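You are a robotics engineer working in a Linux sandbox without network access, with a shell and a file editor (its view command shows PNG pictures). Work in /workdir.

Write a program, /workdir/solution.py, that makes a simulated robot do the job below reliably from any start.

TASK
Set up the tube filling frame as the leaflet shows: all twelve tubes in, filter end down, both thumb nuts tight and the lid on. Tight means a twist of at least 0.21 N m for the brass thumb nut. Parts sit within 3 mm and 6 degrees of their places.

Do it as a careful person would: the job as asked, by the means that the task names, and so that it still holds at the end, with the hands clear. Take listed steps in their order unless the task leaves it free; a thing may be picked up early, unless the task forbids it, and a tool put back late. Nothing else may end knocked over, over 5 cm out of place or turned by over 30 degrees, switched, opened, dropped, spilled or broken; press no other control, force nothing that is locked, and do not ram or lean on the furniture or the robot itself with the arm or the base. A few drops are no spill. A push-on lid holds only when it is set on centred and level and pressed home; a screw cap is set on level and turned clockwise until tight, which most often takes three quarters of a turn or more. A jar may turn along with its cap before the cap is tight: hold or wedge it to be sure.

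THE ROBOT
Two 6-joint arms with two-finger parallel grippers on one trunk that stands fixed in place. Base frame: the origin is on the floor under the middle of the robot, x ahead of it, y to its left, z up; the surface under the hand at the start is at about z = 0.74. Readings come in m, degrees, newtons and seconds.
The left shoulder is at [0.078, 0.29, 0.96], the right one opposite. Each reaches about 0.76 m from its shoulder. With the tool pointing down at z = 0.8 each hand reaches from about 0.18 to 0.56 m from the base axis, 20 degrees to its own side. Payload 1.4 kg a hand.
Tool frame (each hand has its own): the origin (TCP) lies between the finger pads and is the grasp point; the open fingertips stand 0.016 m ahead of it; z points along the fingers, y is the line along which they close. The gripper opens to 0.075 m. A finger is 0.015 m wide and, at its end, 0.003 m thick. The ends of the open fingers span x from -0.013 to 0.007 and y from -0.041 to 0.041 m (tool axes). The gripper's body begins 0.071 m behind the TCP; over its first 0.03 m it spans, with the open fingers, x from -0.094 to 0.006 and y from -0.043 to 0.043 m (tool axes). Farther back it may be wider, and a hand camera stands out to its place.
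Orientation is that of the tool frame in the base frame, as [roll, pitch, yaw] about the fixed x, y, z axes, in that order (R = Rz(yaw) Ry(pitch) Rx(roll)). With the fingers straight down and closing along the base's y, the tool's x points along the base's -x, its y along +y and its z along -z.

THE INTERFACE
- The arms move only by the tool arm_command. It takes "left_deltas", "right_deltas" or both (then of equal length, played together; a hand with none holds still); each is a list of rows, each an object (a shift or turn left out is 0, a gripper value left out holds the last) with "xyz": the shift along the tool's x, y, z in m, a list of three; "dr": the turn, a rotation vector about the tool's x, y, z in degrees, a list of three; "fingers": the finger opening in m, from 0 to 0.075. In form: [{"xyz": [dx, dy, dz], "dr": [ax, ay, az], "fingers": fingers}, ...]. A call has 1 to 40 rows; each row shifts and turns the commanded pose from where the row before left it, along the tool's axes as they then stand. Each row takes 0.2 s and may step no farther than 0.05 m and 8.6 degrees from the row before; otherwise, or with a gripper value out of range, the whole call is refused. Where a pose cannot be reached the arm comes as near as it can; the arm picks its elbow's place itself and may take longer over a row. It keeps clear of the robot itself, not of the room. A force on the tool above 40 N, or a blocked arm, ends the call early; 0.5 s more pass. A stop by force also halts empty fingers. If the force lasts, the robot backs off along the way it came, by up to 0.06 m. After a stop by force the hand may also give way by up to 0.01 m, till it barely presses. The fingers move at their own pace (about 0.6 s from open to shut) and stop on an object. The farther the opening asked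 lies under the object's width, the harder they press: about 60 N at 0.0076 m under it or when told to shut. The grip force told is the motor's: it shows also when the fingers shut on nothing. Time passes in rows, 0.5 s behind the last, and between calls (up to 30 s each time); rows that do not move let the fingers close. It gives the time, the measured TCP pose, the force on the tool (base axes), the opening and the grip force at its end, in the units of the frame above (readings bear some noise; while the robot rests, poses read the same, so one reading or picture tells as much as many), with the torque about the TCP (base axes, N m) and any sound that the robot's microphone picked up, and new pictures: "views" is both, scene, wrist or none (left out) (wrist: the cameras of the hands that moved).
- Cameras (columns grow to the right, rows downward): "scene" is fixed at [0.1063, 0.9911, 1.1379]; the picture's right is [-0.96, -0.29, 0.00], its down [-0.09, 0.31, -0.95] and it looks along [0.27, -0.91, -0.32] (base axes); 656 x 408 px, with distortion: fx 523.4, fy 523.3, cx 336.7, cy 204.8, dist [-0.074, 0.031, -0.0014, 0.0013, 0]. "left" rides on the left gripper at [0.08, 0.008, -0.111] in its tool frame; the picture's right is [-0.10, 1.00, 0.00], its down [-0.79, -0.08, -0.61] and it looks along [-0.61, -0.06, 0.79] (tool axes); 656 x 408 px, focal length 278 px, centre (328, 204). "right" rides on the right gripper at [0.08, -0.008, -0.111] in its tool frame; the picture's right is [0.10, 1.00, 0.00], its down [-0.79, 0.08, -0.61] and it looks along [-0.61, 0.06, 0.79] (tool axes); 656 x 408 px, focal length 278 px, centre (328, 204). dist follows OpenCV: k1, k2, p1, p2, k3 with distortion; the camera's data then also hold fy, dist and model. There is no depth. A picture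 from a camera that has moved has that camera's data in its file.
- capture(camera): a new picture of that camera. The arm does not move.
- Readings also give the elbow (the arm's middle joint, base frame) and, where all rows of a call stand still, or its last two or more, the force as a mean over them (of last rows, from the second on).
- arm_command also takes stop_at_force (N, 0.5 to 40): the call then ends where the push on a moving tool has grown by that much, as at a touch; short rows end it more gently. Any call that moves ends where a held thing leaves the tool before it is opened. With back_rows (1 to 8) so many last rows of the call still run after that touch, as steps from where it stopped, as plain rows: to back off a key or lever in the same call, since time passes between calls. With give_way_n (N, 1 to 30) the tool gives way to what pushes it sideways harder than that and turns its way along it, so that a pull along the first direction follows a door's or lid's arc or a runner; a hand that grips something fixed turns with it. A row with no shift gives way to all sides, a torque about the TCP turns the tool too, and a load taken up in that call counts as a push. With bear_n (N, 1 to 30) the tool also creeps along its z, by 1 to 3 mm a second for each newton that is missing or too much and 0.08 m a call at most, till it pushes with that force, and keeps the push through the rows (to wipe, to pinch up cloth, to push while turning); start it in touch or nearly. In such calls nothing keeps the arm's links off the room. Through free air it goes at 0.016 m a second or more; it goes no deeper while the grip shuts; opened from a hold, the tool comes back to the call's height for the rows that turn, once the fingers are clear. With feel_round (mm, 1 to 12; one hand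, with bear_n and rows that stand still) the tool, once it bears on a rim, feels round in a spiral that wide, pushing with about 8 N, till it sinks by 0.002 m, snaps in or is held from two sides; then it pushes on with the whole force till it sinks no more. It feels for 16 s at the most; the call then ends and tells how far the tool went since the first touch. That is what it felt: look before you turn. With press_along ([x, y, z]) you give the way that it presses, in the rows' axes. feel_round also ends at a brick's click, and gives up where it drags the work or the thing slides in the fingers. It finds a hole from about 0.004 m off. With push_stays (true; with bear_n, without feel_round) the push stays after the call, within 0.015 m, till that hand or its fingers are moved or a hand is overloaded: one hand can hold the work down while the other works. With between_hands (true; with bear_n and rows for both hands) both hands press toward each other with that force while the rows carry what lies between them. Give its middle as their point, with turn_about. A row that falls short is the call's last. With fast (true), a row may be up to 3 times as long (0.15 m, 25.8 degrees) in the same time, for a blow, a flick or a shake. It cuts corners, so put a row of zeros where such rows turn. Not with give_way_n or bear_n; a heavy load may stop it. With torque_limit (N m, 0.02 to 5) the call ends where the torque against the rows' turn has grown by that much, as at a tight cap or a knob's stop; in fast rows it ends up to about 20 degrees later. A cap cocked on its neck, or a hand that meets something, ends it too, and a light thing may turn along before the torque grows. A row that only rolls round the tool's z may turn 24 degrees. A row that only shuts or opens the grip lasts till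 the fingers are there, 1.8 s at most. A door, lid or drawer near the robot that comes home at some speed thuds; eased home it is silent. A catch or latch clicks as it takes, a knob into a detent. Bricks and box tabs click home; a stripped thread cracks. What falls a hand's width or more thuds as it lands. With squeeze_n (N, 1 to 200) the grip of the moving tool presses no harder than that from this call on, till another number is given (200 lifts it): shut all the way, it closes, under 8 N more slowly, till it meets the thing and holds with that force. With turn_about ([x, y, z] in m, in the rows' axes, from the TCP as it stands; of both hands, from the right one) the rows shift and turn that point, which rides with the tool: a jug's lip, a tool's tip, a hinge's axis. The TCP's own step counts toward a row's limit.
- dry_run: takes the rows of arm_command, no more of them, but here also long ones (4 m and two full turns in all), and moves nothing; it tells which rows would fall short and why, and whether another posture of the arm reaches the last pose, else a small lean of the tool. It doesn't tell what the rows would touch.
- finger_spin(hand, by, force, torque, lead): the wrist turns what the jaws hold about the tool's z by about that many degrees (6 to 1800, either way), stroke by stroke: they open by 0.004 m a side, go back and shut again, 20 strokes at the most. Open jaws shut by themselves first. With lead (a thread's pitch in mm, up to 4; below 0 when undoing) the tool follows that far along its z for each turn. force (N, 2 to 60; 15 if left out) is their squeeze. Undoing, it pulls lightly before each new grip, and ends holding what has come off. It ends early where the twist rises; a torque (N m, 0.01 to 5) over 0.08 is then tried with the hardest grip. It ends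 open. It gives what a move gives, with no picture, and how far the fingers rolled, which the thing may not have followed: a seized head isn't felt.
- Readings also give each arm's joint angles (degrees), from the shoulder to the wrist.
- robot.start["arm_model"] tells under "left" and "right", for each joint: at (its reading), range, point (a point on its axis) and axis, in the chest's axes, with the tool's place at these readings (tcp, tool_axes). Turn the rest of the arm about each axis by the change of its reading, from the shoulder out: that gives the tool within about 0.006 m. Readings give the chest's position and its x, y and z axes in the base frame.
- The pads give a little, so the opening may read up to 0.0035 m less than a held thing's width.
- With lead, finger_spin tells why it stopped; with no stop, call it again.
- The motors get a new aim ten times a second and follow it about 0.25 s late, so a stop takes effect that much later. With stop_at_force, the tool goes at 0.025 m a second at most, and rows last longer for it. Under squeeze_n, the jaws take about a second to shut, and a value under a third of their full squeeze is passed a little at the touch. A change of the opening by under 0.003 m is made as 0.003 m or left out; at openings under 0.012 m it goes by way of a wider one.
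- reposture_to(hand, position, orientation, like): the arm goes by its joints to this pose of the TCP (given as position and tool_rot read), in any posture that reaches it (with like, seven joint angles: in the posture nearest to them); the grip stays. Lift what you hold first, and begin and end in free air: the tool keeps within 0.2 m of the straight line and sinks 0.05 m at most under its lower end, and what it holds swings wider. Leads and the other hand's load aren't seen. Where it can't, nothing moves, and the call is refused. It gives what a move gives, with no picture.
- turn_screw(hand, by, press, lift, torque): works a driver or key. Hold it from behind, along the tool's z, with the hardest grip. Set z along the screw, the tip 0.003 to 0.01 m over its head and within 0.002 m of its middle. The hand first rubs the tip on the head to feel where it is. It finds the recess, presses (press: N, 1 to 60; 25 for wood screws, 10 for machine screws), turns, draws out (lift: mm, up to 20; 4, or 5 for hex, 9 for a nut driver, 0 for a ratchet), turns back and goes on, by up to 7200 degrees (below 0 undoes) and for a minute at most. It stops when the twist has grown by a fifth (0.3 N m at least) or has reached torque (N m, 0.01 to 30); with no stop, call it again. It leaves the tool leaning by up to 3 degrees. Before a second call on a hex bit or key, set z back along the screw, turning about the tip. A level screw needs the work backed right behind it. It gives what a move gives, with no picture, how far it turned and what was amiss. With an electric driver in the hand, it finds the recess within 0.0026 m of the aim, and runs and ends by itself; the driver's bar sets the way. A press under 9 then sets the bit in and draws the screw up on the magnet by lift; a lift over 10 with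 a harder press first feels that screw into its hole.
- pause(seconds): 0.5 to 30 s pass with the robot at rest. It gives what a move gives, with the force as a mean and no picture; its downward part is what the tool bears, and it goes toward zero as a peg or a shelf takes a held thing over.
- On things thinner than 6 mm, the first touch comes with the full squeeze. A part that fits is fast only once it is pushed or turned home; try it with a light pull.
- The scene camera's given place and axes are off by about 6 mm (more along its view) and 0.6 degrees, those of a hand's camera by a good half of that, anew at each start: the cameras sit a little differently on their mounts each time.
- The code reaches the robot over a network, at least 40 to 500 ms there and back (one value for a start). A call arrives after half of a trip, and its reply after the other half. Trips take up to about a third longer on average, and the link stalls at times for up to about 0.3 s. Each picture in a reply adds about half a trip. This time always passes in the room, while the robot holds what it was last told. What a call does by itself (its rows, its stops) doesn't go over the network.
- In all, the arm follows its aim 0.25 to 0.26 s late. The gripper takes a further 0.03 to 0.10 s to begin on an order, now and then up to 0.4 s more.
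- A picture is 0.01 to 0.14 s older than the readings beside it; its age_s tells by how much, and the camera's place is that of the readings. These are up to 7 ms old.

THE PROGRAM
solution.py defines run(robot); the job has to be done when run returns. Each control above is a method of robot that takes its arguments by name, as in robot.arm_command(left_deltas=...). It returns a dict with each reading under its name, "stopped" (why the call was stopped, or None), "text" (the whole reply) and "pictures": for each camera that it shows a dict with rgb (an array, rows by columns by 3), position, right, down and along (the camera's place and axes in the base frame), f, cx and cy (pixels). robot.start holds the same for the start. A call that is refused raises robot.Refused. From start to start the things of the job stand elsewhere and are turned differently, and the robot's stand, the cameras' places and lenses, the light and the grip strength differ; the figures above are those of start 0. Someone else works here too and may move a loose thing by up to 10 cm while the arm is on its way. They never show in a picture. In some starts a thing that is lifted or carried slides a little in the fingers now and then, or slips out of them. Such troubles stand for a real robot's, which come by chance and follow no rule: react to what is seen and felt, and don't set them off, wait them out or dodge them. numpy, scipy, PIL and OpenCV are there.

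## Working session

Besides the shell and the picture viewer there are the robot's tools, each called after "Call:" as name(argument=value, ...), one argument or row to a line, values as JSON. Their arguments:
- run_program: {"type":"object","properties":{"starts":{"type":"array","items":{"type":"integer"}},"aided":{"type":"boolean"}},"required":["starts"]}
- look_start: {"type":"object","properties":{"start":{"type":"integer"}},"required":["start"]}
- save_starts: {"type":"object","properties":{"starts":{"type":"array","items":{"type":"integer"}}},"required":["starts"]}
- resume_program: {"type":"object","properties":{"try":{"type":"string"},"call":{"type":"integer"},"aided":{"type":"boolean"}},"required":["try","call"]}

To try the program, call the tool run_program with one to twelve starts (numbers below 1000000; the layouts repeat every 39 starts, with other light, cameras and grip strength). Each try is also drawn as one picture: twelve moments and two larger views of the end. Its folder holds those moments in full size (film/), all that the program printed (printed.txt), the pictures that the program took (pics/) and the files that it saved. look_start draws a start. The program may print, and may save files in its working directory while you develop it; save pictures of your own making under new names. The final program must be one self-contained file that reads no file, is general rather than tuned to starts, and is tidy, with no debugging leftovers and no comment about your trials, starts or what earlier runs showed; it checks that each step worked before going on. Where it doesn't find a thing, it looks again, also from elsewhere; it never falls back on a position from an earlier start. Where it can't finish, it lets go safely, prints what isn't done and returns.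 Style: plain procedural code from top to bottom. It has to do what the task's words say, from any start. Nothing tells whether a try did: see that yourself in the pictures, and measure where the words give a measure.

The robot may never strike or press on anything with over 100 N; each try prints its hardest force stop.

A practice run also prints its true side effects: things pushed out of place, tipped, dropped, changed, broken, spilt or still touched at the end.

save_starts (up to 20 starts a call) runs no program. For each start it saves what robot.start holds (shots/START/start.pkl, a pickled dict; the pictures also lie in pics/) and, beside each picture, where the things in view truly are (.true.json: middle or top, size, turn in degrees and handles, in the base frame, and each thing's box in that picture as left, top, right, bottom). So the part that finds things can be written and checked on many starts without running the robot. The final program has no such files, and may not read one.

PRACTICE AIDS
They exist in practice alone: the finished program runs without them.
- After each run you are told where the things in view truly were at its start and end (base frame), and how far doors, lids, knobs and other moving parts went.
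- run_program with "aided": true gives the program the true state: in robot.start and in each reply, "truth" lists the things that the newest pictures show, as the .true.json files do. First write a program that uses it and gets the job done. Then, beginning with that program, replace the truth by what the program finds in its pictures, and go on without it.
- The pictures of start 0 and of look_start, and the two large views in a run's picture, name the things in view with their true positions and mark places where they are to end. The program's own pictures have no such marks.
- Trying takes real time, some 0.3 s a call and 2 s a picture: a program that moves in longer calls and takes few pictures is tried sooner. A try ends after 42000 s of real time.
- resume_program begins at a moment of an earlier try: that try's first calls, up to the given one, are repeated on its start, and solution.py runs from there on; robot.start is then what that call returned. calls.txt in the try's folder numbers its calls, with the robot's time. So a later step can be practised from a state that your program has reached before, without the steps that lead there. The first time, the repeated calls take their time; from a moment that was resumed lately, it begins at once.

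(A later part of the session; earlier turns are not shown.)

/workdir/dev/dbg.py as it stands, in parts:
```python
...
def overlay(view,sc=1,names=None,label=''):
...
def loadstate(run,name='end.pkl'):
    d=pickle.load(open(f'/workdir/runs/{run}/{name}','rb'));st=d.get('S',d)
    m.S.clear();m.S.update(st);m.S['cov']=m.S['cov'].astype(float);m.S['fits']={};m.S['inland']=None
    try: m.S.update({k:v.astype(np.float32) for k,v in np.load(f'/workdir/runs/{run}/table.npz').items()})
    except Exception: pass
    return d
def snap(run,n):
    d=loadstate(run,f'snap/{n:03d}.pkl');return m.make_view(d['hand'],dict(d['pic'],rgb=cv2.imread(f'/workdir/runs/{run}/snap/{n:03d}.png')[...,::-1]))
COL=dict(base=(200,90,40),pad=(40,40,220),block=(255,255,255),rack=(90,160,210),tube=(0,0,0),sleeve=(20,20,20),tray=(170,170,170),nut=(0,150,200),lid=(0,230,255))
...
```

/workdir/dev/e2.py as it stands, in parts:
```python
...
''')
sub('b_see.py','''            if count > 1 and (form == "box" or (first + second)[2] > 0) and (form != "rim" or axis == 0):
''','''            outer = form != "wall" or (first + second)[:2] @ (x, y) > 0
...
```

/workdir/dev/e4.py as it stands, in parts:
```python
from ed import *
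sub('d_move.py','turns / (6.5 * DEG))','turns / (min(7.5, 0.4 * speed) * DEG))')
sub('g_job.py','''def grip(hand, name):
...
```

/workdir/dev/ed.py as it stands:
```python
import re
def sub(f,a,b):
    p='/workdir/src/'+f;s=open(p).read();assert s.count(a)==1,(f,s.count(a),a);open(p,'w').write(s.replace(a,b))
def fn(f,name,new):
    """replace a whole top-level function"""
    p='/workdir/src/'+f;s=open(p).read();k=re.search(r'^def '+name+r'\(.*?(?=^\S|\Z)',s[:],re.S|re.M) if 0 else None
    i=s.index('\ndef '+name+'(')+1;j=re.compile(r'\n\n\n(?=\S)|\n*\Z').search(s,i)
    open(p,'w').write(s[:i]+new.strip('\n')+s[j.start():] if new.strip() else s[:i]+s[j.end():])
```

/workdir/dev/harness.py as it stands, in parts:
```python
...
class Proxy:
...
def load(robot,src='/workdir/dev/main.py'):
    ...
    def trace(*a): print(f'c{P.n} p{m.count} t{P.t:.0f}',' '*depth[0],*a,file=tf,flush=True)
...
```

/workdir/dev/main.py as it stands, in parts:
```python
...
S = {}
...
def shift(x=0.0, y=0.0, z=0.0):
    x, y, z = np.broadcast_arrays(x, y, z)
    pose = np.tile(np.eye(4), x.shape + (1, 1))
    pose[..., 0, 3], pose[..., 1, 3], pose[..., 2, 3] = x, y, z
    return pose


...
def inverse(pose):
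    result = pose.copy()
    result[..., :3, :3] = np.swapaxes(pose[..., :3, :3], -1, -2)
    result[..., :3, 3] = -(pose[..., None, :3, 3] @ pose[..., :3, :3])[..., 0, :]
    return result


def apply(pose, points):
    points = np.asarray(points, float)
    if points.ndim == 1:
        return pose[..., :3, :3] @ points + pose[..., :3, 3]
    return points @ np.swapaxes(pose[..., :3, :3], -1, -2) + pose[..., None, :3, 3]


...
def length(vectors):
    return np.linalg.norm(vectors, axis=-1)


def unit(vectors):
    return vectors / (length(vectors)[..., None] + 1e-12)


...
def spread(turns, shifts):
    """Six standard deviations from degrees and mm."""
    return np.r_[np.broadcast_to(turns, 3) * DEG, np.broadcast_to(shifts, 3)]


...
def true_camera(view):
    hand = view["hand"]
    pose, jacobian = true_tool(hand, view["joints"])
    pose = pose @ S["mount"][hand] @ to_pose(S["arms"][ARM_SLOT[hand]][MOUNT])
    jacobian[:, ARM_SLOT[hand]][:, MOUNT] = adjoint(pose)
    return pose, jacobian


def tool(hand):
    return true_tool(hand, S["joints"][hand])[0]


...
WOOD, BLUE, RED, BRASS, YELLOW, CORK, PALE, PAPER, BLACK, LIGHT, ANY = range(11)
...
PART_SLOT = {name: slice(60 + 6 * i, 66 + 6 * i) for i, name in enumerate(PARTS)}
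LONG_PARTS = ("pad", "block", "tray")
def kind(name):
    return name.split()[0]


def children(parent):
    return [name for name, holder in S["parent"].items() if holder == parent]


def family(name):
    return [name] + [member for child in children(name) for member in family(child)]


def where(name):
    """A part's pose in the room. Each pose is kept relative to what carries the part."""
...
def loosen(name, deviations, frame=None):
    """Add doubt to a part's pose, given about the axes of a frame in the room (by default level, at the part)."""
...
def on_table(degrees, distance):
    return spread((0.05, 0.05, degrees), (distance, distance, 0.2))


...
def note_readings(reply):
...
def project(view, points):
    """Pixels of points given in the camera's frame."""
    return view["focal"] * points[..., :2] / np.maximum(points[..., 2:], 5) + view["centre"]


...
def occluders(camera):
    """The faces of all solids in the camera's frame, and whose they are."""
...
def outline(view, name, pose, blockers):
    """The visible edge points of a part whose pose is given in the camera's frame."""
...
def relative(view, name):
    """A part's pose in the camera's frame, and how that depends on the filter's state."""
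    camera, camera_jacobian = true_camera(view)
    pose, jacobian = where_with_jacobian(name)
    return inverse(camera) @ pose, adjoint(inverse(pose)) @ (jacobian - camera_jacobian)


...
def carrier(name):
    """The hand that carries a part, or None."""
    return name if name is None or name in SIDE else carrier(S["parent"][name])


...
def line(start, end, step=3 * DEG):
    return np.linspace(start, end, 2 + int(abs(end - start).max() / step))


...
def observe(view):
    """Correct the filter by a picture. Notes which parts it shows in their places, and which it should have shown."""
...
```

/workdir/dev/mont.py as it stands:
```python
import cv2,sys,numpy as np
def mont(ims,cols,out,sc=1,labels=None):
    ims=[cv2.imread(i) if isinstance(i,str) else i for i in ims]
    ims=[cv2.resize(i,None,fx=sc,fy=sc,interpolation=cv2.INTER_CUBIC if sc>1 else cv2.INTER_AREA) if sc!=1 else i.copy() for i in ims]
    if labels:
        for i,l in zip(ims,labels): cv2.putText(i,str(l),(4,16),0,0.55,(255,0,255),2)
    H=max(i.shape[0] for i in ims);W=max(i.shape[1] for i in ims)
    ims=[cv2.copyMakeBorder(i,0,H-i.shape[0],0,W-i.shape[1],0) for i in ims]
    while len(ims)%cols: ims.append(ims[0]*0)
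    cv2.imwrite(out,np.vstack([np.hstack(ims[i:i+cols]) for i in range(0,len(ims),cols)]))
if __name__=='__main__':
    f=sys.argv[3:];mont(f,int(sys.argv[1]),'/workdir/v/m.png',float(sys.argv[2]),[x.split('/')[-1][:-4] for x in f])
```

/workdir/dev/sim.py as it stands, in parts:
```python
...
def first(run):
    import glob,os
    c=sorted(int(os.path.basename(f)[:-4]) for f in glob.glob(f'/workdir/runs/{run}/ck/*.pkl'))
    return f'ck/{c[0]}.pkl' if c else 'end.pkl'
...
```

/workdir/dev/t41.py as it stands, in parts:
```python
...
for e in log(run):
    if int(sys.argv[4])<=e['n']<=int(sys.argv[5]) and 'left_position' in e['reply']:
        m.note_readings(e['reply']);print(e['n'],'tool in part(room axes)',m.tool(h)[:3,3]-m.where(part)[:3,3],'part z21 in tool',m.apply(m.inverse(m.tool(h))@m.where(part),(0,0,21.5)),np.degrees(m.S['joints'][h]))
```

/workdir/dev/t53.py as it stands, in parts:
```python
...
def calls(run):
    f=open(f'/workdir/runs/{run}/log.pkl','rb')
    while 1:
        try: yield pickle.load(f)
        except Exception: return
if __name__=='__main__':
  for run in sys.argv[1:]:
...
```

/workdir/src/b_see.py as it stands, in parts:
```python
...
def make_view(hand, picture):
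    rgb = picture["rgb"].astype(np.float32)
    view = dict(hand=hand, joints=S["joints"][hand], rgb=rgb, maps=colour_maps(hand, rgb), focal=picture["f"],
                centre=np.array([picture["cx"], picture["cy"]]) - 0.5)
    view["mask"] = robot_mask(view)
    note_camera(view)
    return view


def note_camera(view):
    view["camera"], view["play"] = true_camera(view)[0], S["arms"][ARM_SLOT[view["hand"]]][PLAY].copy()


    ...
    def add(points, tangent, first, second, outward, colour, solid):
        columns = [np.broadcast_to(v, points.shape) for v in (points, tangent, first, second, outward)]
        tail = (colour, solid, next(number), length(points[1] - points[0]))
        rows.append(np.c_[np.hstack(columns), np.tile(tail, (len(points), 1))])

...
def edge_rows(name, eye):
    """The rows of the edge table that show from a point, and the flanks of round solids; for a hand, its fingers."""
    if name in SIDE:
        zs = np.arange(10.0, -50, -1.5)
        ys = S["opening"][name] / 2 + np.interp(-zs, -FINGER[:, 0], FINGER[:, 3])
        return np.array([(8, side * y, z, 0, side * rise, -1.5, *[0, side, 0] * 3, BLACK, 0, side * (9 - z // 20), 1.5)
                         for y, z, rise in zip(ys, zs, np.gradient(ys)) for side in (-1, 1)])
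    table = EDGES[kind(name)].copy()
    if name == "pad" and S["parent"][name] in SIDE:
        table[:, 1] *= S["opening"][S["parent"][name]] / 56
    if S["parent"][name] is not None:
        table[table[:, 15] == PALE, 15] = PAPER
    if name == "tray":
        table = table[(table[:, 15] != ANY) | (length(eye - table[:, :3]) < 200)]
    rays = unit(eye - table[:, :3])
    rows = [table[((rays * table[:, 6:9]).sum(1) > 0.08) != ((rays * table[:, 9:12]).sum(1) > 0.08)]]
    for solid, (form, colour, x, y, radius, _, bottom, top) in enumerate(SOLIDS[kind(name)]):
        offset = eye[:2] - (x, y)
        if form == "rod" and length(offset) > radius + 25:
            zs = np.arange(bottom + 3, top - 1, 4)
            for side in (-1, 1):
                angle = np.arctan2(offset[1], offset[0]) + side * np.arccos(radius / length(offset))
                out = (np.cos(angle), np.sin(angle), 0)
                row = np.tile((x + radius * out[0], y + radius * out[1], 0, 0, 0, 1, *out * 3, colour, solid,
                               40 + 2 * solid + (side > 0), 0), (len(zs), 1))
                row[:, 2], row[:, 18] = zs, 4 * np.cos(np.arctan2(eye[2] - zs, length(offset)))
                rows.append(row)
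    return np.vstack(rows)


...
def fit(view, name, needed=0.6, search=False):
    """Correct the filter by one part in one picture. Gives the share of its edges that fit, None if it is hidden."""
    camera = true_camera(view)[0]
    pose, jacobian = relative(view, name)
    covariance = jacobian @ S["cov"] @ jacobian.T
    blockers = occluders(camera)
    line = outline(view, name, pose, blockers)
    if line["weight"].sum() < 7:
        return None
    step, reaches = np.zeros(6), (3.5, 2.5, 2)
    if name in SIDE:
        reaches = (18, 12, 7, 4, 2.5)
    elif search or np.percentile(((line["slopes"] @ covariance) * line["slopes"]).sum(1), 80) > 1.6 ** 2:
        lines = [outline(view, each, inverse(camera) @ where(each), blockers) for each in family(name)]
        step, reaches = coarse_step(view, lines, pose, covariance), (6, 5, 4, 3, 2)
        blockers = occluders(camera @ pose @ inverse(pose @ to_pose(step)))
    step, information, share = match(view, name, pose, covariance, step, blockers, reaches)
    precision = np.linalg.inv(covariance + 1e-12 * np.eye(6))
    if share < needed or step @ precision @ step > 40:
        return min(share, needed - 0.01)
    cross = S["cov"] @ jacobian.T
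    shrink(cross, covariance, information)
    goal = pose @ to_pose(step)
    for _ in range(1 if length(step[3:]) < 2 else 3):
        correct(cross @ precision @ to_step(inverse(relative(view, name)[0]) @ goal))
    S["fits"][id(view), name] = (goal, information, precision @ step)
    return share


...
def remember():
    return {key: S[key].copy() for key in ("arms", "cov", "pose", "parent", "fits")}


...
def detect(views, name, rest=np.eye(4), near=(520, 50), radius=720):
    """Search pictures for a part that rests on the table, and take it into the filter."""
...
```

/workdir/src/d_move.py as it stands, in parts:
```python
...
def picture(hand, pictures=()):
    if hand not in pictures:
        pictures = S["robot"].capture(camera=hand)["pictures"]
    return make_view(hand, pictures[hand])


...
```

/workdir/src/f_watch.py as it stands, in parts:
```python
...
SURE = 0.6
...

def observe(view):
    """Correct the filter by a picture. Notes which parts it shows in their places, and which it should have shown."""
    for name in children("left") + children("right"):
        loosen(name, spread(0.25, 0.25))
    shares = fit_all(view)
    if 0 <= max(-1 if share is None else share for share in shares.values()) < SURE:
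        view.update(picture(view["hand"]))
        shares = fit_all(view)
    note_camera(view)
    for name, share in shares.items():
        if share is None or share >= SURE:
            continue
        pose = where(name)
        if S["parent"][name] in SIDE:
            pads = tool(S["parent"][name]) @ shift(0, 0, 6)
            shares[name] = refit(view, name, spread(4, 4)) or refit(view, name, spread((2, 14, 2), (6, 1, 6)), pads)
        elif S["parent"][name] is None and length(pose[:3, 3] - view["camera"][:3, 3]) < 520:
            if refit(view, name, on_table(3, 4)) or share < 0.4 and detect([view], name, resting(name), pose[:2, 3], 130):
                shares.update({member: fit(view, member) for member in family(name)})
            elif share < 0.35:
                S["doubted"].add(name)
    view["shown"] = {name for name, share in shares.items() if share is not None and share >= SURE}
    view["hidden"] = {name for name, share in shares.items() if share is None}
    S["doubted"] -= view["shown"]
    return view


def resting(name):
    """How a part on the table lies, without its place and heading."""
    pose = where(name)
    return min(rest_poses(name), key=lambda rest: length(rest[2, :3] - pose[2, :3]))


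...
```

View /workdir/v/m.png

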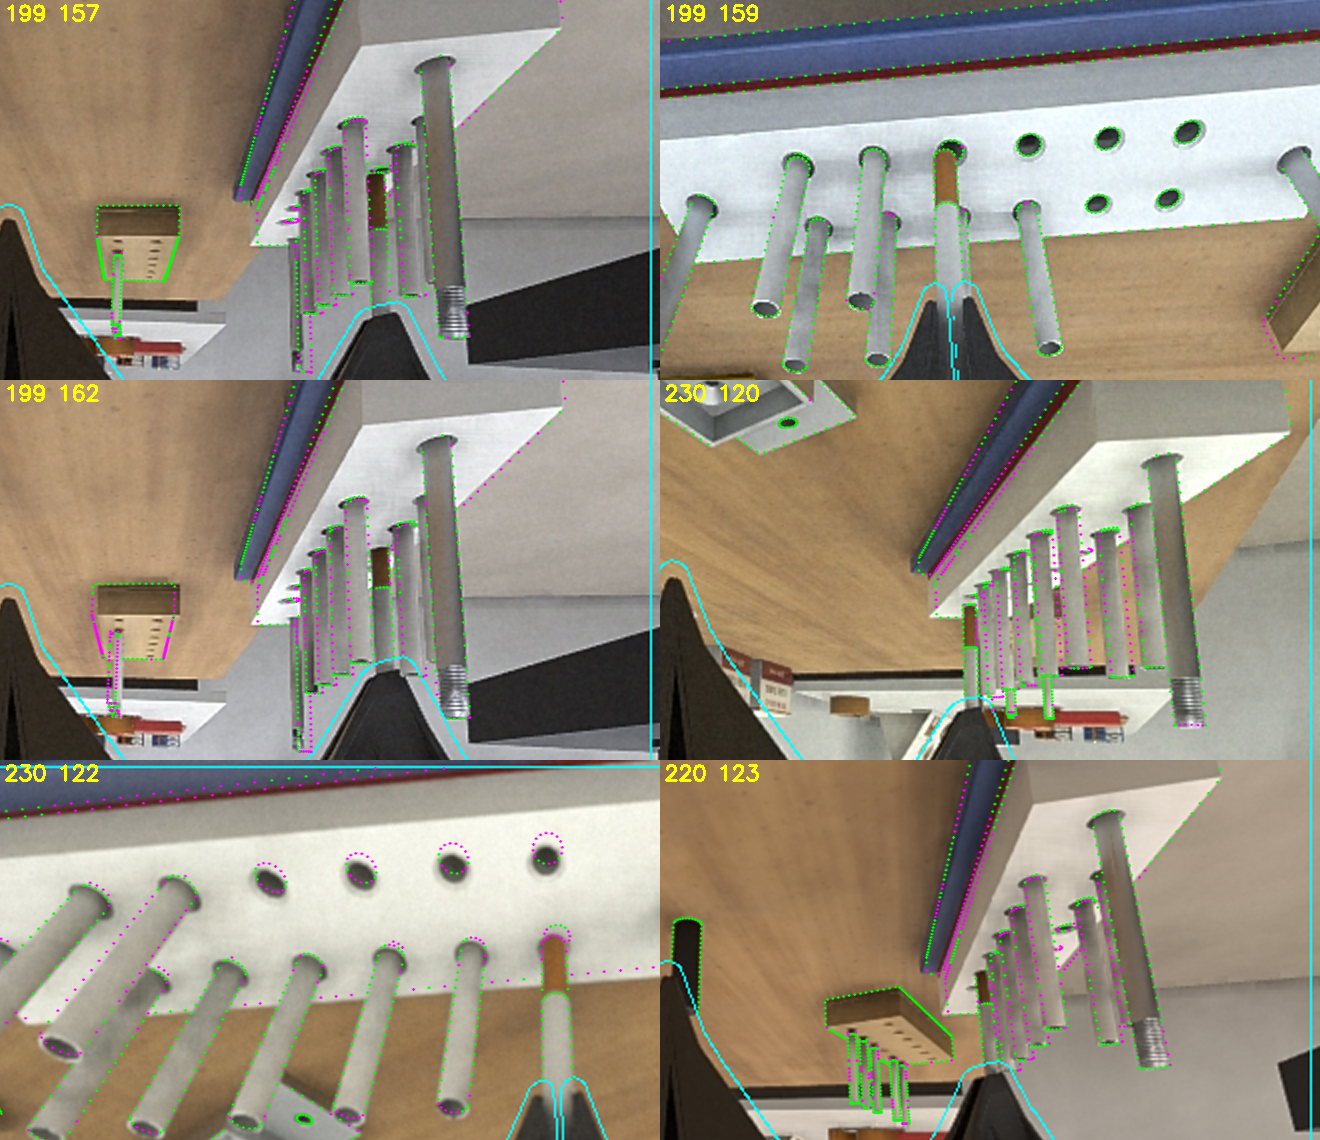

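```bash
cd /workdir/dev; cat > t61.py <<'E'
"""what each fit of an observe does: t61 RUN snap.."""
import sys
from dbg import *
f0=m.fit
def fit(view,name,needed=.6,search=False):
    b=m.where('block')[:3,3];c=m.true_camera(view)[0][:3,3];w=m.outline(view,name,m.relative(view,name)[0],m.occluders(m.true_camera(view)[0]))['weight'].sum()
    r=f0(view,name,needed,search)
    if r is not None and (m.kind(name)!='tube' or m.carrier(name)): print(f"  {name}{'*'*search} w{w:.0f} {r:.2f} block {(m.where('block')[:3,3]-b).round(1)} cam {(m.true_camera(view)[0][:3,3]-c).round(1)}")
    return r
m.fit=fit;m.picture=lambda h:{}
for n in sys.argv[2:]:
    v=snap(sys.argv[1],int(n));print(n,v['hand']);m.observe(v)
E
python3 t61.py 037_start230 120 121; python3 t61.py 037_start199 157; python3 t61.py 037_start220 145 150
```

```text
120 right
  base w119 0.12 block [0. 0. 0.] cam [0. 0. 0.]
  pad w55 1.00 block [ 0.  0. -0.] cam [ 0.3 -0.   0.1]
  block w104 0.96 block [ 0. -0.  0.] cam [-0.1  0.1 -0.1]
  tray w72 0.99 block [-0.  0.  0.] cam [-0.  -0.1 -0.1]
  tube 5 w36 0.99 block [ 0. -0. -0.] cam [-0.  0.  0.]
  nut 2 w57 0.90 block [ 0. -0. -0.] cam [-0.  -0.1  0.1]
  sleeve 1 w9 0.89 block [0. 0. 0.] cam [0. 0. 0.]
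  sleeve 2 w65 0.99 block [ 0.  0. -0.] cam [-0. -0.  0.]
  base* w118 0.74 block [-2.6  1.2 -0. ] cam [ 0. -0.  0.]
  base w121 0.72 block [ 0.  0. -0.] cam [ 0. -0.  0.]
  pad w55 0.10 block [0. 0. 0.] cam [0. 0. 0.]
  block w105 0.43 block [0. 0. 0.] cam [0. 0. 0.]
121 left
  base w72 0.43 block [0. 0. 0.] cam [0. 0. 0.]
  lid w32 1.00 block [ 0. -0. -0.] cam [-0.1 -0.1  0.1]
  pad w28 0.34 block [0. 0. 0.] cam [0. 0. 0.]
  block w145 0.29 block [0. 0. 0.] cam [0. 0. 0.]
  tray w101 0.93 block [ 0. -0. -0.] cam [-0.2 -0.3 -0.1]
  tube 5 w41 0.82 block [0. 0. 0.] cam [ 0.  0. -0.]
  nut 1 w51 0.87 block [ 0.  0. -0.] cam [-0. -0. -0.]
  nut 2 w37 0.88 block [ 0. -0.  0.] cam [ 0. -0. -0.]
  sleeve 1 w11 0.56 block [0. 0. 0.] cam [0. 0. 0.]
  sleeve 2 w51 0.90 block [ 0. -0.  0.] cam [-0. -0.  0.]
  base* w76 0.38 block [0. 0. 0.] cam [0. 0. 0.]
  sleeve 1* w11 1.00 block [ 0.  0. -0.] cam [ 0.  0. -0.]
  sleeve 1 w11 1.00 block [-0. -0.  0.] cam [-0. -0.  0.]
157 right
  block w109 0.88 block [-0.  0.  0.] cam [-0.6  1.   0.2]
  base w149 0.59 block [0. 0. 0.] cam [0. 0. 0.]
  pad w55 0.50 block [0. 0. 0.] cam [0. 0. 0.]
  lid w16 1.00 block [-0.  0.  0.] cam [0.1 0.1 0.5]
  tray w46 1.00 block [ 0. -0. -0.] cam [ 0.  -0.1 -0.1]
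  rack w93 0.99 block [-0.  0.  0.] cam [-0.1 -0.   0. ]
  tube 12 w25 0.86 block [ 0.  0. -0.] cam [-0. -0. -0.]
  sleeve 2 w62 0.96 block [ 0. -0.  0.] cam [ 0.  -0.1  0. ]
  base* w149 0.70 block [-2.6 -0.6 -0.1] cam [ 0. -0.  0.]
  base w149 0.70 block [-0.   0.1 -0. ] cam [-0.  0.  0.]
  block w113 0.58 block [0. 0. 0.] cam [0. 0. 0.]
  pad w55 0.09 block [0. 0. 0.] cam [0. 0. 0.]
145 right
  base w127 0.58 block [0. 0. 0.] cam [0. 0. 0.]
  block w106 0.97 block [ 0.  0. -0.] cam [ 0.1  0.1 -0.1]
  pad w55 0.78 block [ 0.  0. -0.] cam [ 0.1 -0.  -0. ]
  tray w91 0.88 block [ 0.  0. -0.] cam [-0.1 -0.  -0.1]
  rack w72 0.96 block [ 0.  0. -0.] cam [-0. -0.  0.]
  tube 6 w18 0.68 block [ 0. -0.  0.] cam [ 0.  0. -0.]
  sleeve 2 w27 1.00 block [ 0.  0. -0.] cam [-0. -0.  0.]
  base* w127 0.75 block [-2.1  0.4 -0.1] cam [-0. -0.  0.]
  base w129 0.72 block [-0.   0.1 -0. ] cam [-0. -0.  0.]
  block w109 0.55 block [0. 0. 0.] cam [0. 0. 0.]
  pad w55 0.08 block [0. 0. 0.] cam [0. 0. 0.]
150 right
  base w47 0.69 block [ 0.  0. -0.] cam [ 0.2 -0.  -0.1]
  block w68 0.46 block [0. 0. 0.] cam [0. 0. 0.]
  pad w33 0.00 block [0. 0. 0.] cam [0. 0. 0.]
  tray w70 0.91 block [ 0.  0. -0.] cam [-0.1 -0.2  0.1]
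  rack w80 0.98 block [-0. -0.  0.] cam [-0.  -0.   0.1]
  tube 6 w18 0.78 block [0. 0. 0.] cam [-0. -0.  0.]
  sleeve 2 w59 0.99 block [-0. -0.  0.] cam [-0.  0.  0.]
```

```bash
cd /workdir/dev; python3 - <<'E'
from dbg import *
ims=[]
for r,n,pt in (('230',120,(60,0,10)),('199',157,(60,0,10)),('199',153,(100,0,10)),('220',145,(60,0,10))):
    v=snap('037_start'+r,n);m.fit(v,'block');m.fit(v,'pad');im=overlay(v,5,['base','pad'])
    B=m.where('base');C=m.true_camera(v)[0];e=m.apply(m.inverse(B),C[:3,3]);print(e)
    c=m.project(v,m.apply(m.inverse(C)@B,(np.sign(e[0])*pt[0],40*np.sign(e[1]),10)));x,y=(c*5).astype(int);x=np.clip(x,330,2950);y=np.clip(y,220,1820)
    im=im[y-220:y+220,x-330:x+330].copy();cv2.putText(im,f'{r} {n}',(4,20),0,.7,(0,255,255),2);ims.append(im)
mont(ims,2,'/workdir/v/m.png')
E
```

```text
[336.23 129.41 169.17]
[326.26  89.88 176.34]
[   7.86 -127.14  237.72]
[336.93  95.05 198.86]
```

View /workdir/v/m.png

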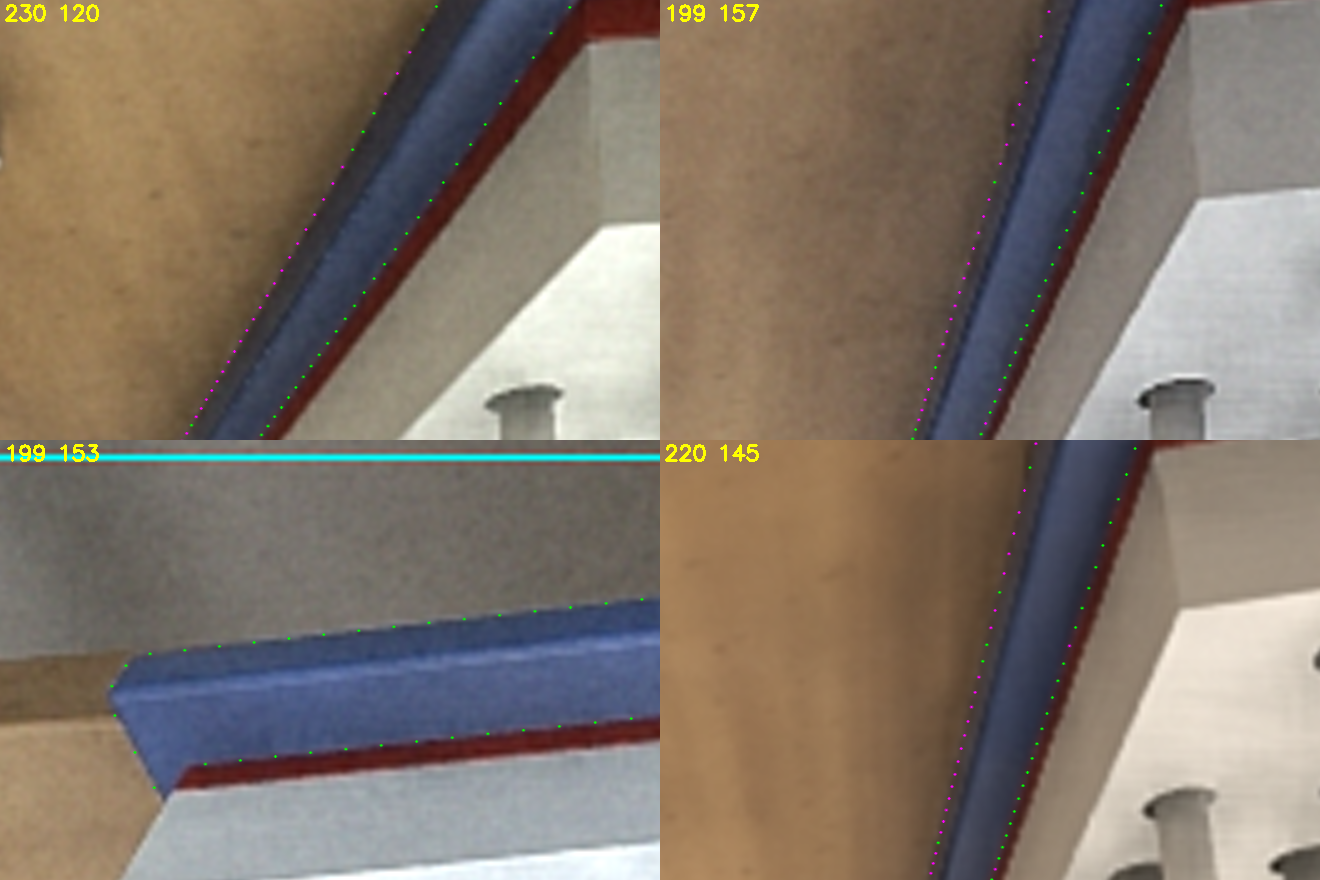

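```bash
cd /workdir/dev; cat > /tmp/e1.py <<'E'
from ed import *
sub('b_see.py','''    rays = unit(eye - table[:, :3])
    rows = [table[((rays * table[:, 6:9]).sum(1) > 0.08) != ((rays * table[:, 9:12]).sum(1) > 0.08)]]
''','''    facing = (unit(eye - table[:, :3])[:, None] * table[:, 6:12].reshape(-1, 2, 3)).sum(2)
    mirroring = (table[:, 15] == BLUE) & (facing.max(1) < 0.3)
    rows = [table[((facing > 0.08).sum(1) == 1) & ~mirroring]]
''')
sub('b_see.py','''centre=np.array([picture["cx"], picture["cy"]]) - 0.5)''','''centre=np.array([picture["cx"], picture["cy"]]) - 0.5, weights={}, shares={})''')
sub('b_see.py','''    if line["weight"].sum() < 7:
        return None
''','''    view["weights"][name] = line["weight"].sum()
    if view["weights"][name] < 7:
        return None
''')
fn('d_move.py','fit_all','''
def fit_all(view, names=None):
    view["shares"].update({name: fit(view, name) for name in names or list(S["pose"])})
''')
fn('f_watch.py','refit','''
def bulk(view, name):
    """Of a part and the long parts on it, those that a picture should show, the plainest first."""
    members = [name] + [child for child in children(name) if child in LONG_PARTS]
    return sorted((member for member in members if view["shares"][member] is not None),
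                  key=view["weights"].get, reverse=True)


def agreement(view, name):
    """The share of their edges that fit."""
    weights = np.array([view["weights"][member] for member in bulk(view, name)])
    return weights @ [view["shares"][member] for member in bulk(view, name)] / max(weights.sum(), 1)


def refit(view, name, deviations, frame=None):
    """Fit a part that may have shifted a little."""
    before, shares, needed = remember(), dict(view["shares"]), max(0.66, agreement(view, name) + 0.1)
    loosen(name, deviations, frame)
    plainest = bulk(view, name)[0]
    share = fit(view, plainest, search=True)
    if (share or 0) >= SURE:
        fit_all(view, [member for member in family(name) if member != plainest] or [plainest])
        view["shares"][plainest] = share
        if agreement(view, name) >= needed:
            return True
    S.update(before)
    view["shares"] = shares
    return False
''')
fn('f_watch.py','observe','''
def observe(view):
    """Correct the filter by a picture. Notes which parts it shows in their places, and which it should have shown."""
    held = children("left") + children("right")
    for name in held:
        loosen(name, spread(0.25, 0.25))
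    fit_all(view)
    if 0 <= max(-1 if share is None else share for share in view["shares"].values()) < SURE:
        view.update(picture(view["hand"]))
        fit_all(view)
    note_camera(view)
    for name in children(None) + held:
        pose, share = where(name), agreement(view, name)
        if share >= SURE or not bulk(view, name):
            continue
        if name in held:
            if not refit(view, name, spread(4, 4)):
                refit(view, name, spread((2, 14, 2), (6, 1, 6)), tool(S["parent"][name]) @ shift(0, 0, 6))
        elif length(pose[:3, 3] - view["camera"][:3, 3]) < 520 and not refit(view, name, on_table(3, 4)):
            if share < 0.4 and detect([view], name, resting(name), pose[:2, 3], 130):
                fit_all(view, family(name))
            elif share < 0.35:
                S["doubted"].add(name)
    view["hidden"] = {name for name, share in view["shares"].items() if share is None}
    view["shown"] = {name for name, share in view["shares"].items() if max(share or 0, agreement(view, name)) >= SURE}
    S["doubted"] -= view["shown"]
    return view
''')
sub('f_watch.py','''        fit_all(view, [member for member in family(name) if member != plainest] or [plainest])
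''','''        fit_all(view, [member for member in family(name) if member != plainest])
''')
sub('d_move.py','''def fit_all(view, names=None):
    view["shares"].update({name: fit(view, name) for name in names or list(S["pose"])})''','''def fit_all(view, names):
    view["shares"].update({name: fit(view, name) for name in list(names)})''')
sub('d_move.py','            fit_all(view)\n','            fit_all(view, S["pose"])\n')
sub('f_watch.py','''    fit_all(view)
    if 0''','''    fit_all(view, S["pose"])
    if 0''')
sub('f_watch.py','''        fit_all(view)
    note''','''        fit_all(view, S["pose"])
    note''')
E
PYTHONPATH=. python3 /tmp/e1.py; cat > rp.py <<'E'
"""replay the filter over logged pictures: rp.py RUN first last [v]"""
import sys,os
from dbg import *
from t53 import calls
def replay(run,a,b,hook=None):
    C={c['n']:c for c in calls(run)};d=loadstate(run,f'snap/{a:03d}.pkl');call=d['call'];m.picture=lambda h:{};old=d['S'];rows=[]
    for n in range(a,b+1):
        f=f'/workdir/runs/{run}/snap/{n:03d}'
        if not os.path.exists(f+'.pkl'): break
        d=pickle.load(open(f+'.pkl','rb'));L=d['S']
        for k in range(call+1,d['call']+1):
            if 'left_position' in C[k]['reply']: m.note_readings(C[k]['reply'])
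        call=d['call']
        for p in list(m.S['pose']):
            if p not in L['pose']: del m.S['pose'][p],m.S['parent'][p]
        for p in L['pose']:
            sl=m.PART_SLOT[p];grown=np.trace(L['cov'][sl,sl][3:,3:])-np.trace(old['cov'][sl,sl][3:,3:])
            if L['parent'][p]!=m.S['parent'].get(p) or grown>25 and L['parent'][p] is None:
                m.S['parent'][p],m.S['pose'][p]=L['parent'][p],L['pose'][p].copy();m.S['cov'][sl]=0;m.S['cov'][:,sl]=0;m.S['cov'][sl,sl]=L['cov'][sl,sl]
            elif L['parent'][p] in m.SIDE and grown>2: m.loosen(p,m.spread(1.4,1.4),m.tool(L['parent'][p]))
            elif m.kind(p)=='nut' and L['parent'][p]=='base': m.S['pose'][p][2,3]=L['pose'][p][2,3];m.loosen(p,m.spread(0,(0,0,.4)))
        old=L;v=m.make_view(d['hand'],dict(d['pic'],rgb=cv2.imread(f+'.png')[...,::-1]));b0=m.where('base');m.observe(v)
        bad=set(m.S['pose'])-v['shown']-v['hidden'];rows.append((n,d['hand'][0],bad,m.length((m.where('base')-b0)[:3,3])))
        if hook: hook(n,v,d)
    return rows
if __name__=='__main__':
    R=replay('037_start'+sys.argv[1] if len(sys.argv[1])<5 else sys.argv[1],int(sys.argv[2]),int(sys.argv[3]))
    print(sys.argv[1],'block bad',[f'{n}{h}' for n,h,b,j in R if 'block' in b],'jumps',[(n,round(float(j),1)) for n,h,b,j in R if j>.5],'bad/view',round(np.mean([len(r[2]) for r in R]),2))
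E
python3 -c "import build"; (python3 rp.py 220 118 200 & python3 rp.py 199 150 200; wait; python3 rp.py 230 110 135 & python3 rp.py 226 232 262; wait)
```

```text
199 block bad [] jumps [] bad/view 0.25
220 block bad [] jumps [] bad/view 0.23
226 block bad ['240l', '242r', '243r', '244r', '245r', '246r', '247r', '248r', '249r', '250r', '251r', '252r', '253r', '254r', '255r', '256r', '257r', '258r', '260l', '261l'] jumps [] bad/view 0.77
230 block bad [] jumps [(110, 3.3)] bad/view 0.15
```

```bash
cd /workdir/dev; python3 - <<'E'
from dbg import *
ims=[]
for r,n in (('226',244),('221',243),('224',275),('226',260)):
    v=snap('037_start'+r,n);m.picture=lambda h:{};m.observe(v);print({k:(round(s,2),round(v['weights'][k])) for k,s in v['shares'].items() if s is not None and m.kind(k)!='tube'});ims.append(overlay(v,1,label=f'{r} {n}'))
mont(ims,2,'/workdir/v/m.png')
E
```

```text
{'base': (np.float64(1.0), 53), 'pad': (np.float64(1.0), 10), 'block': (np.float64(0.12), 63), 'tray': (np.float64(1.0), 41), 'rack': (np.float64(1.0), 106), 'nut 1': (np.float64(0.86), 51), 'sleeve 1': (np.float64(1.0), 21)}
{'base': (np.float64(1.0), 53), 'lid': (np.float64(1.0), 47), 'pad': (np.float64(1.0), 10), 'block': (np.float64(0.46), 65), 'tray': (np.float64(1.0), 47), 'rack': (np.float64(0.83), 42), 'nut 1': (np.float64(0.81), 58), 'sleeve 1': (np.float64(1.0), 27)}
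{'base': (np.float64(0.98), 52), 'pad': (np.float64(0.2), 10), 'block': (np.float64(0.34), 58), 'tray': (np.float64(1.0), 48), 'rack': (np.float64(1.0), 50), 'nut 1': (np.float64(0.85), 53), 'sleeve 2': (np.float64(1.0), 18)}
{'base': (np.float64(1.0), 14), 'block': (np.float64(0.21), 19), 'tray': (np.float64(0.99), 116), 'rack': (np.float64(1.0), 41), 'nut 2': (np.float64(0.78), 60)}
```

View /workdir/v/m.png

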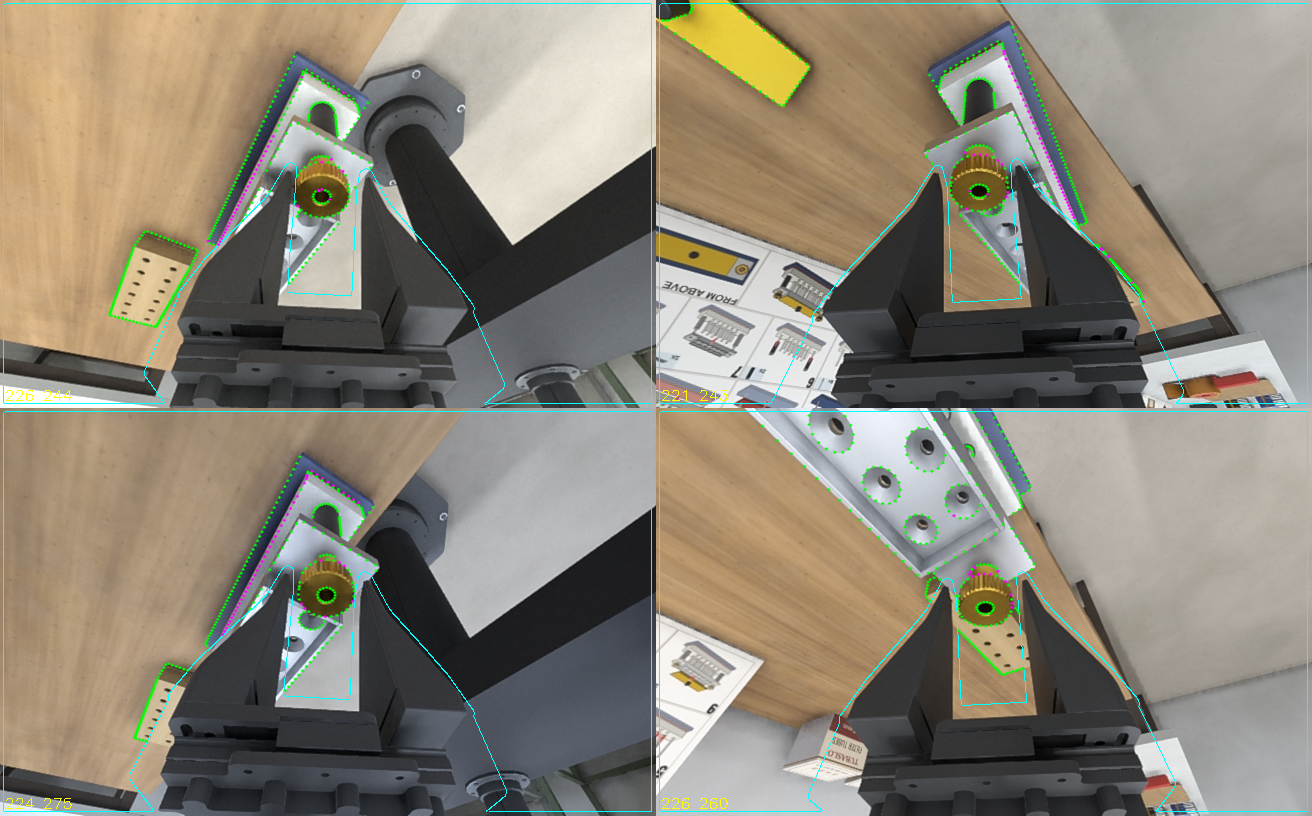

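```bash
cd /workdir/dev; cat > t62.py <<'E'
"""outcomes of pushes"""
import sys,re,glob,numpy as np
rows=[]
for f in sorted(glob.glob(f'/workdir/runs/{sys.argv[1]}*/trace.txt')):
    k=0
    for l in open(f):
        if ' thread ' in l: k=0;inn=True
        if ' err ' in l:
            k+=1;w=l.split();n=[float(x) for x in re.findall(r'-?\d+\.\d*',l.split('err')[1])]
            if k%2: pre=n
            else: rows.append((w[4],n[3],n[4],n[7]-pre[7],pre[0],pre[1],n[0],n[1],f.split('/')[-2][-3:]+w[1]))
if __name__=='__main__':
  for kind in sys.argv[2:]:
    R=[r for r in rows if r[0]==kind];p=12 if kind in('pad','block','tray') else 7 if kind=='lid' else 9
    ok=[r for r in R if r[1]<2.5 and r[2]<-.55*p];print(kind,len(R),'ok',len(ok),'top of ok',np.percentile([r[2] for r in ok],[0,50,90,100]),'dF of ok',np.percentile([r[3] for r in ok],[0,50,90,100]).round(1))
    print('  odd ok:',[(r[1],r[2],round(r[3]),r[8]) for r in ok if r[3]>7])
    print('  failed deep:',[(r[1],r[2],round(r[3]),r[8]) for r in R if r not in ok and r[2]<-3.5])
    print('  end radial of failed:',np.histogram([r[6] for r in R if r not in ok],[-99,-4,-2,-1,0,1,2,4,99])[0],'tangential',np.histogram([r[7] for r in R if r not in ok],[-99,-4,-2,-1,0,1,2,4,99])[0])
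E
python3 t62.py 037 tube sleeve nut tray pad block lid
```

```text
tube 223 ok 144 top of ok [-12.   -8.3  -6.6  -5.2] dF of ok [-3.2  1.8  3.5  4.5]
  odd ok: []
  failed deep: [(2.7, -9.2, 3, '199p162'), (2.7, -7.7, 2, '199p172'), (5.6, -7.1, 23, '199p190'), (3.1, -6.8, 2, '199p196'), (3.2, -7.9, 1, '199p203'), (3.8, -12.4, 0, '199p209'), (10.3, -5.1, 17, '199p221'), (2.9, -7.9, 2, '199p227'), (0.5, -4.5, 2, '217p128'), (4.0, -7.8, 2, '220p123'), (4.7, -9.8, 2, '220p150'), (2.4, -3.9, 8, '220p155'), (2.3, -3.6, 10, '220p161'), (4.0, -3.7, 5, '220p175'), (0.4, -3.6, 2, '224p96'), (3.1, -9.1, 2, '224p180'), (2.6, -9.1, 2, '224p185'), (5.8, -4.1, 8, '232p111'), (2.5, -4.6, 10, '232p115')]
  end radial of failed: [ 5 32  5  3  8  5 15  6] tangential [ 3  2  5 29 32  6  2  0]
sleeve 29 ok 24 top of ok [-10.8   -8.8   -7.16  -6.3 ] dF of ok [-4.1  1.4  3.7  4.5]
  odd ok: []
  failed deep: [(1.0, -4.4, -1, '215p206'), (0.9, -4.8, 2, '224p228')]
  end radial of failed: [0 2 0 0 1 2 0 0] tangential [0 0 0 0 5 0 0 0]
nut 23 ok 21 top of ok [-10.1  -9.2  -7.8  -7.1] dF of ok [-2.6  3.1  4.6  7.6]
  odd ok: [(0.2, -9.3, 8, '231p232')]
  failed deep: []
  end radial of failed: [0 2 0 0 0 0 0 0] tangential [0 0 0 1 1 0 0 0]
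tray 16 ok 11 top of ok [-15.  -11.   -9.5  -7.7] dF of ok [0.4 2.4 4.4 4.4]
  odd ok: []
  failed deep: []
  end radial of failed: [0 0 0 0 5 0 0 0] tangential [0 0 0 1 3 1 0 0]
pad 15 ok 12 top of ok [-12.7  -10.95  -9.73  -9.6 ] dF of ok [0.3 1.8 3.2 3.8]
  odd ok: []
  failed deep: [(0.9, -4.3, 1, '215p37')]
  end radial of failed: [0 0 0 1 1 1 0 0] tangential [0 0 0 1 1 1 0 0]
block 12 ok 12 top of ok [-12.7  -11.1   -9.91  -9.1 ] dF of ok [-2.1 -0.4  3.7  4.3]
  odd ok: []
  failed deep: []
  end radial of failed: [0 0 0 0 0 0 0 0] tangential [0 0 0 0 0 0 0 0]
lid 7 ok 7 top of ok [-6.9  -6.4  -5.68 -5.5 ] dF of ok [0.8 3.2 4.7 5.4]
  odd ok: []
  failed deep: []
  end radial of failed: [0 0 0 0 0 0 0 0] tangential [0 0 0 0 0 0 0 0]
```

```bash
cd /workdir/runs; for r in 199 226 228; do grep -B7 -A9 "RAISE the fingers met" 037_start$r/trace.txt | grep -v -E "see|PRINT|recover" | cut -c1-140; echo; done; grep -B6 -A3 "RAISE stopped.*the fo" 037_start{199,220}/trace.txt | cut -c14-170; grep -A1 "grip .* block" 037*/trace.txt | grep "= None" | awk '{print $7}' | tr '\n' ' '
```

```text
c162 p37 t365     haul left [ -97.5 -168.9] False
c172 p37 t382      = None open 0.0 G 45.0 F [-0.1, 0.4, 0.0] T [0.01, -0.02, 0.0]
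c174 p38 t386   tow_or_clear pad ((-112,[-1.  -0.3],#17)) (block)
c174 p38 t386    pick left block (<1,2,29>,<1,2,29>)
c179 p39 t399     grip left block
c181 p39 t403      RAISE the fingers met 60 mm instead of the block
c183 p39 t406   tow_or_clear pad ((-112,[-1.  -0.3],#17)) (block)
c183 p39 t406    pick left block (<-3,1,26>,<-3,1,26>)
c190 p40 t425     grip left block
c191 p40 t427      = None open 56.9 grip 58.3 F [-10.1, -1.7, -1.0] T [0.09, -0.03, -0.04]
c193 p41 t431    put_on_table left block {} #550

c78 p26 t240      = None open 7.7 G 50.2 F [-5.3, -2.5, 2.4] T [-0.02, -0.26, -0.05]
c80 p27 t245  persist advance pad
c80 p27 t245   tow_or_clear pad ((112,[-1.   0.3],#19)) (block)
c80 p27 t245    pick left block (<0,2,29>,<0,2,29>)
c84 p28 t262     grip left block
c86 p28 t266      RAISE the fingers met 59 mm instead of the block
c88 p28 t270   tow_or_clear pad ((112,[-1.   0.3],#19)) (block)
c88 p28 t270    pick left block (<-0,2,29>,<-0,2,29>)
c92 p29 t288     grip left block
c94 p29 t293      RAISE the fingers met 60 mm instead of the block
c96 p29 t297   tow_or_clear pad ((112,[-1.   0.3],#19)) (block)
c96 p29 t297    pick left block (<0,2,29>,<0,2,29>)
c106 p30 t323     grip left block
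c107 p30 t325      = None open 58.5 grip 49.5 F [5.6, -0.9, 3.7] T [-0.05, 0.26, 0.17]
c109 p31 t329    put_on_table left block {} #550

c482 p182 t948     err sleeve [-0.6  0.1 -9.2] side 0.6 top -9.2 F [2.2 0.2 1.3]
c483 p182 t953    let_go right sleeve 2 base <316,54,55> #6
c485 p183 t957  persist advance tray
c485 p183 t957   pick right tray (<-4,0,19>,<-4,0,19>)
c489 p184 t967    grip right tray
c491 p184 t971     RAISE the fingers met 3 mm instead of the tray
c493 p184 t974   pick right tray (<-4,0,19>,<-4,0,19>)
c495 p186 t976    detect ({}) tray <0,0,0> [ 677.5 -286.9] 130
c495 p186 t976     = 0.88
c495 p186 t976   pick right tray (<39,-0,19>,<39,-0,19>)
c499 p187 t984    grip right tray

trace.txt-c18 p17 t80     locate base
trace.txt-c20 p18 t86       see l 7 bad:  
trace.txt-c29 p18 t103     grip left base
trace.txt-c30 p18 t105      = None open 7.8 grip 58.8 F [6.7, -0.8, 3.2] T [0.12, 0.1, -0.05]
trace.txt-c30 p18 t105     haul left [ 0. 96.] True
trace.txt-c32 p18 t108        ! stopped in row 5 (left hand): the force on the tool passed its limit at 40 N 
trace.txt:c32 p18 t108      RAISE stopped in row 5 (left hand): the force on the tool passed its limit a
trace.txt-c33 p18 t110   PRINT Trying again: stopped in row 5 (left hand): the fo
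trace.txt-c33 p18 t110   recover
trace.txt-c35 p18 t113   tow_or_clear base ((-112,[-0.5 -0.9],#21),(112,[-0.7  0.7],#11),(112,[-1.  0.],#9)) (sleeve 1)

trace.txt-c173 p47 t422    let_go left pad base <409,87,17> #6
trace.txt-c175 p48 t425      see l 5 bad:  
trace.txt-c175 p48 t425  persist advance block
trace.txt-c175 p48 t425   pick left block (<0,0,23>,<0,0,23>)
trace.txt-c176 p49 t432     see l 3 bad:  
trace.txt-c183 p49 t443      ! stopped in row 6 (left hand): the force on the tool passed its limit at 43 N 
trace.txt:c183 p49 t443    RAISE stopped in row 6 (left hand): the force on the tool passed its limit a
trace.txt-c183 p49 t443   PRINT Trying again: stopped in row 6 (left hand): the fo
trace.txt-c183 p49 t443   recover
trace.txt-c185 p49 t446   pick left block (<0,0,23>,<0,0,23>)
56.9 55.8 58.3 55.9 55.8 55.8 58.2 55.9 58.3 55.8 55.8 55.9 58.5 55.9 56.0 55.9 55.8 56.7 55.9 55.9 
```

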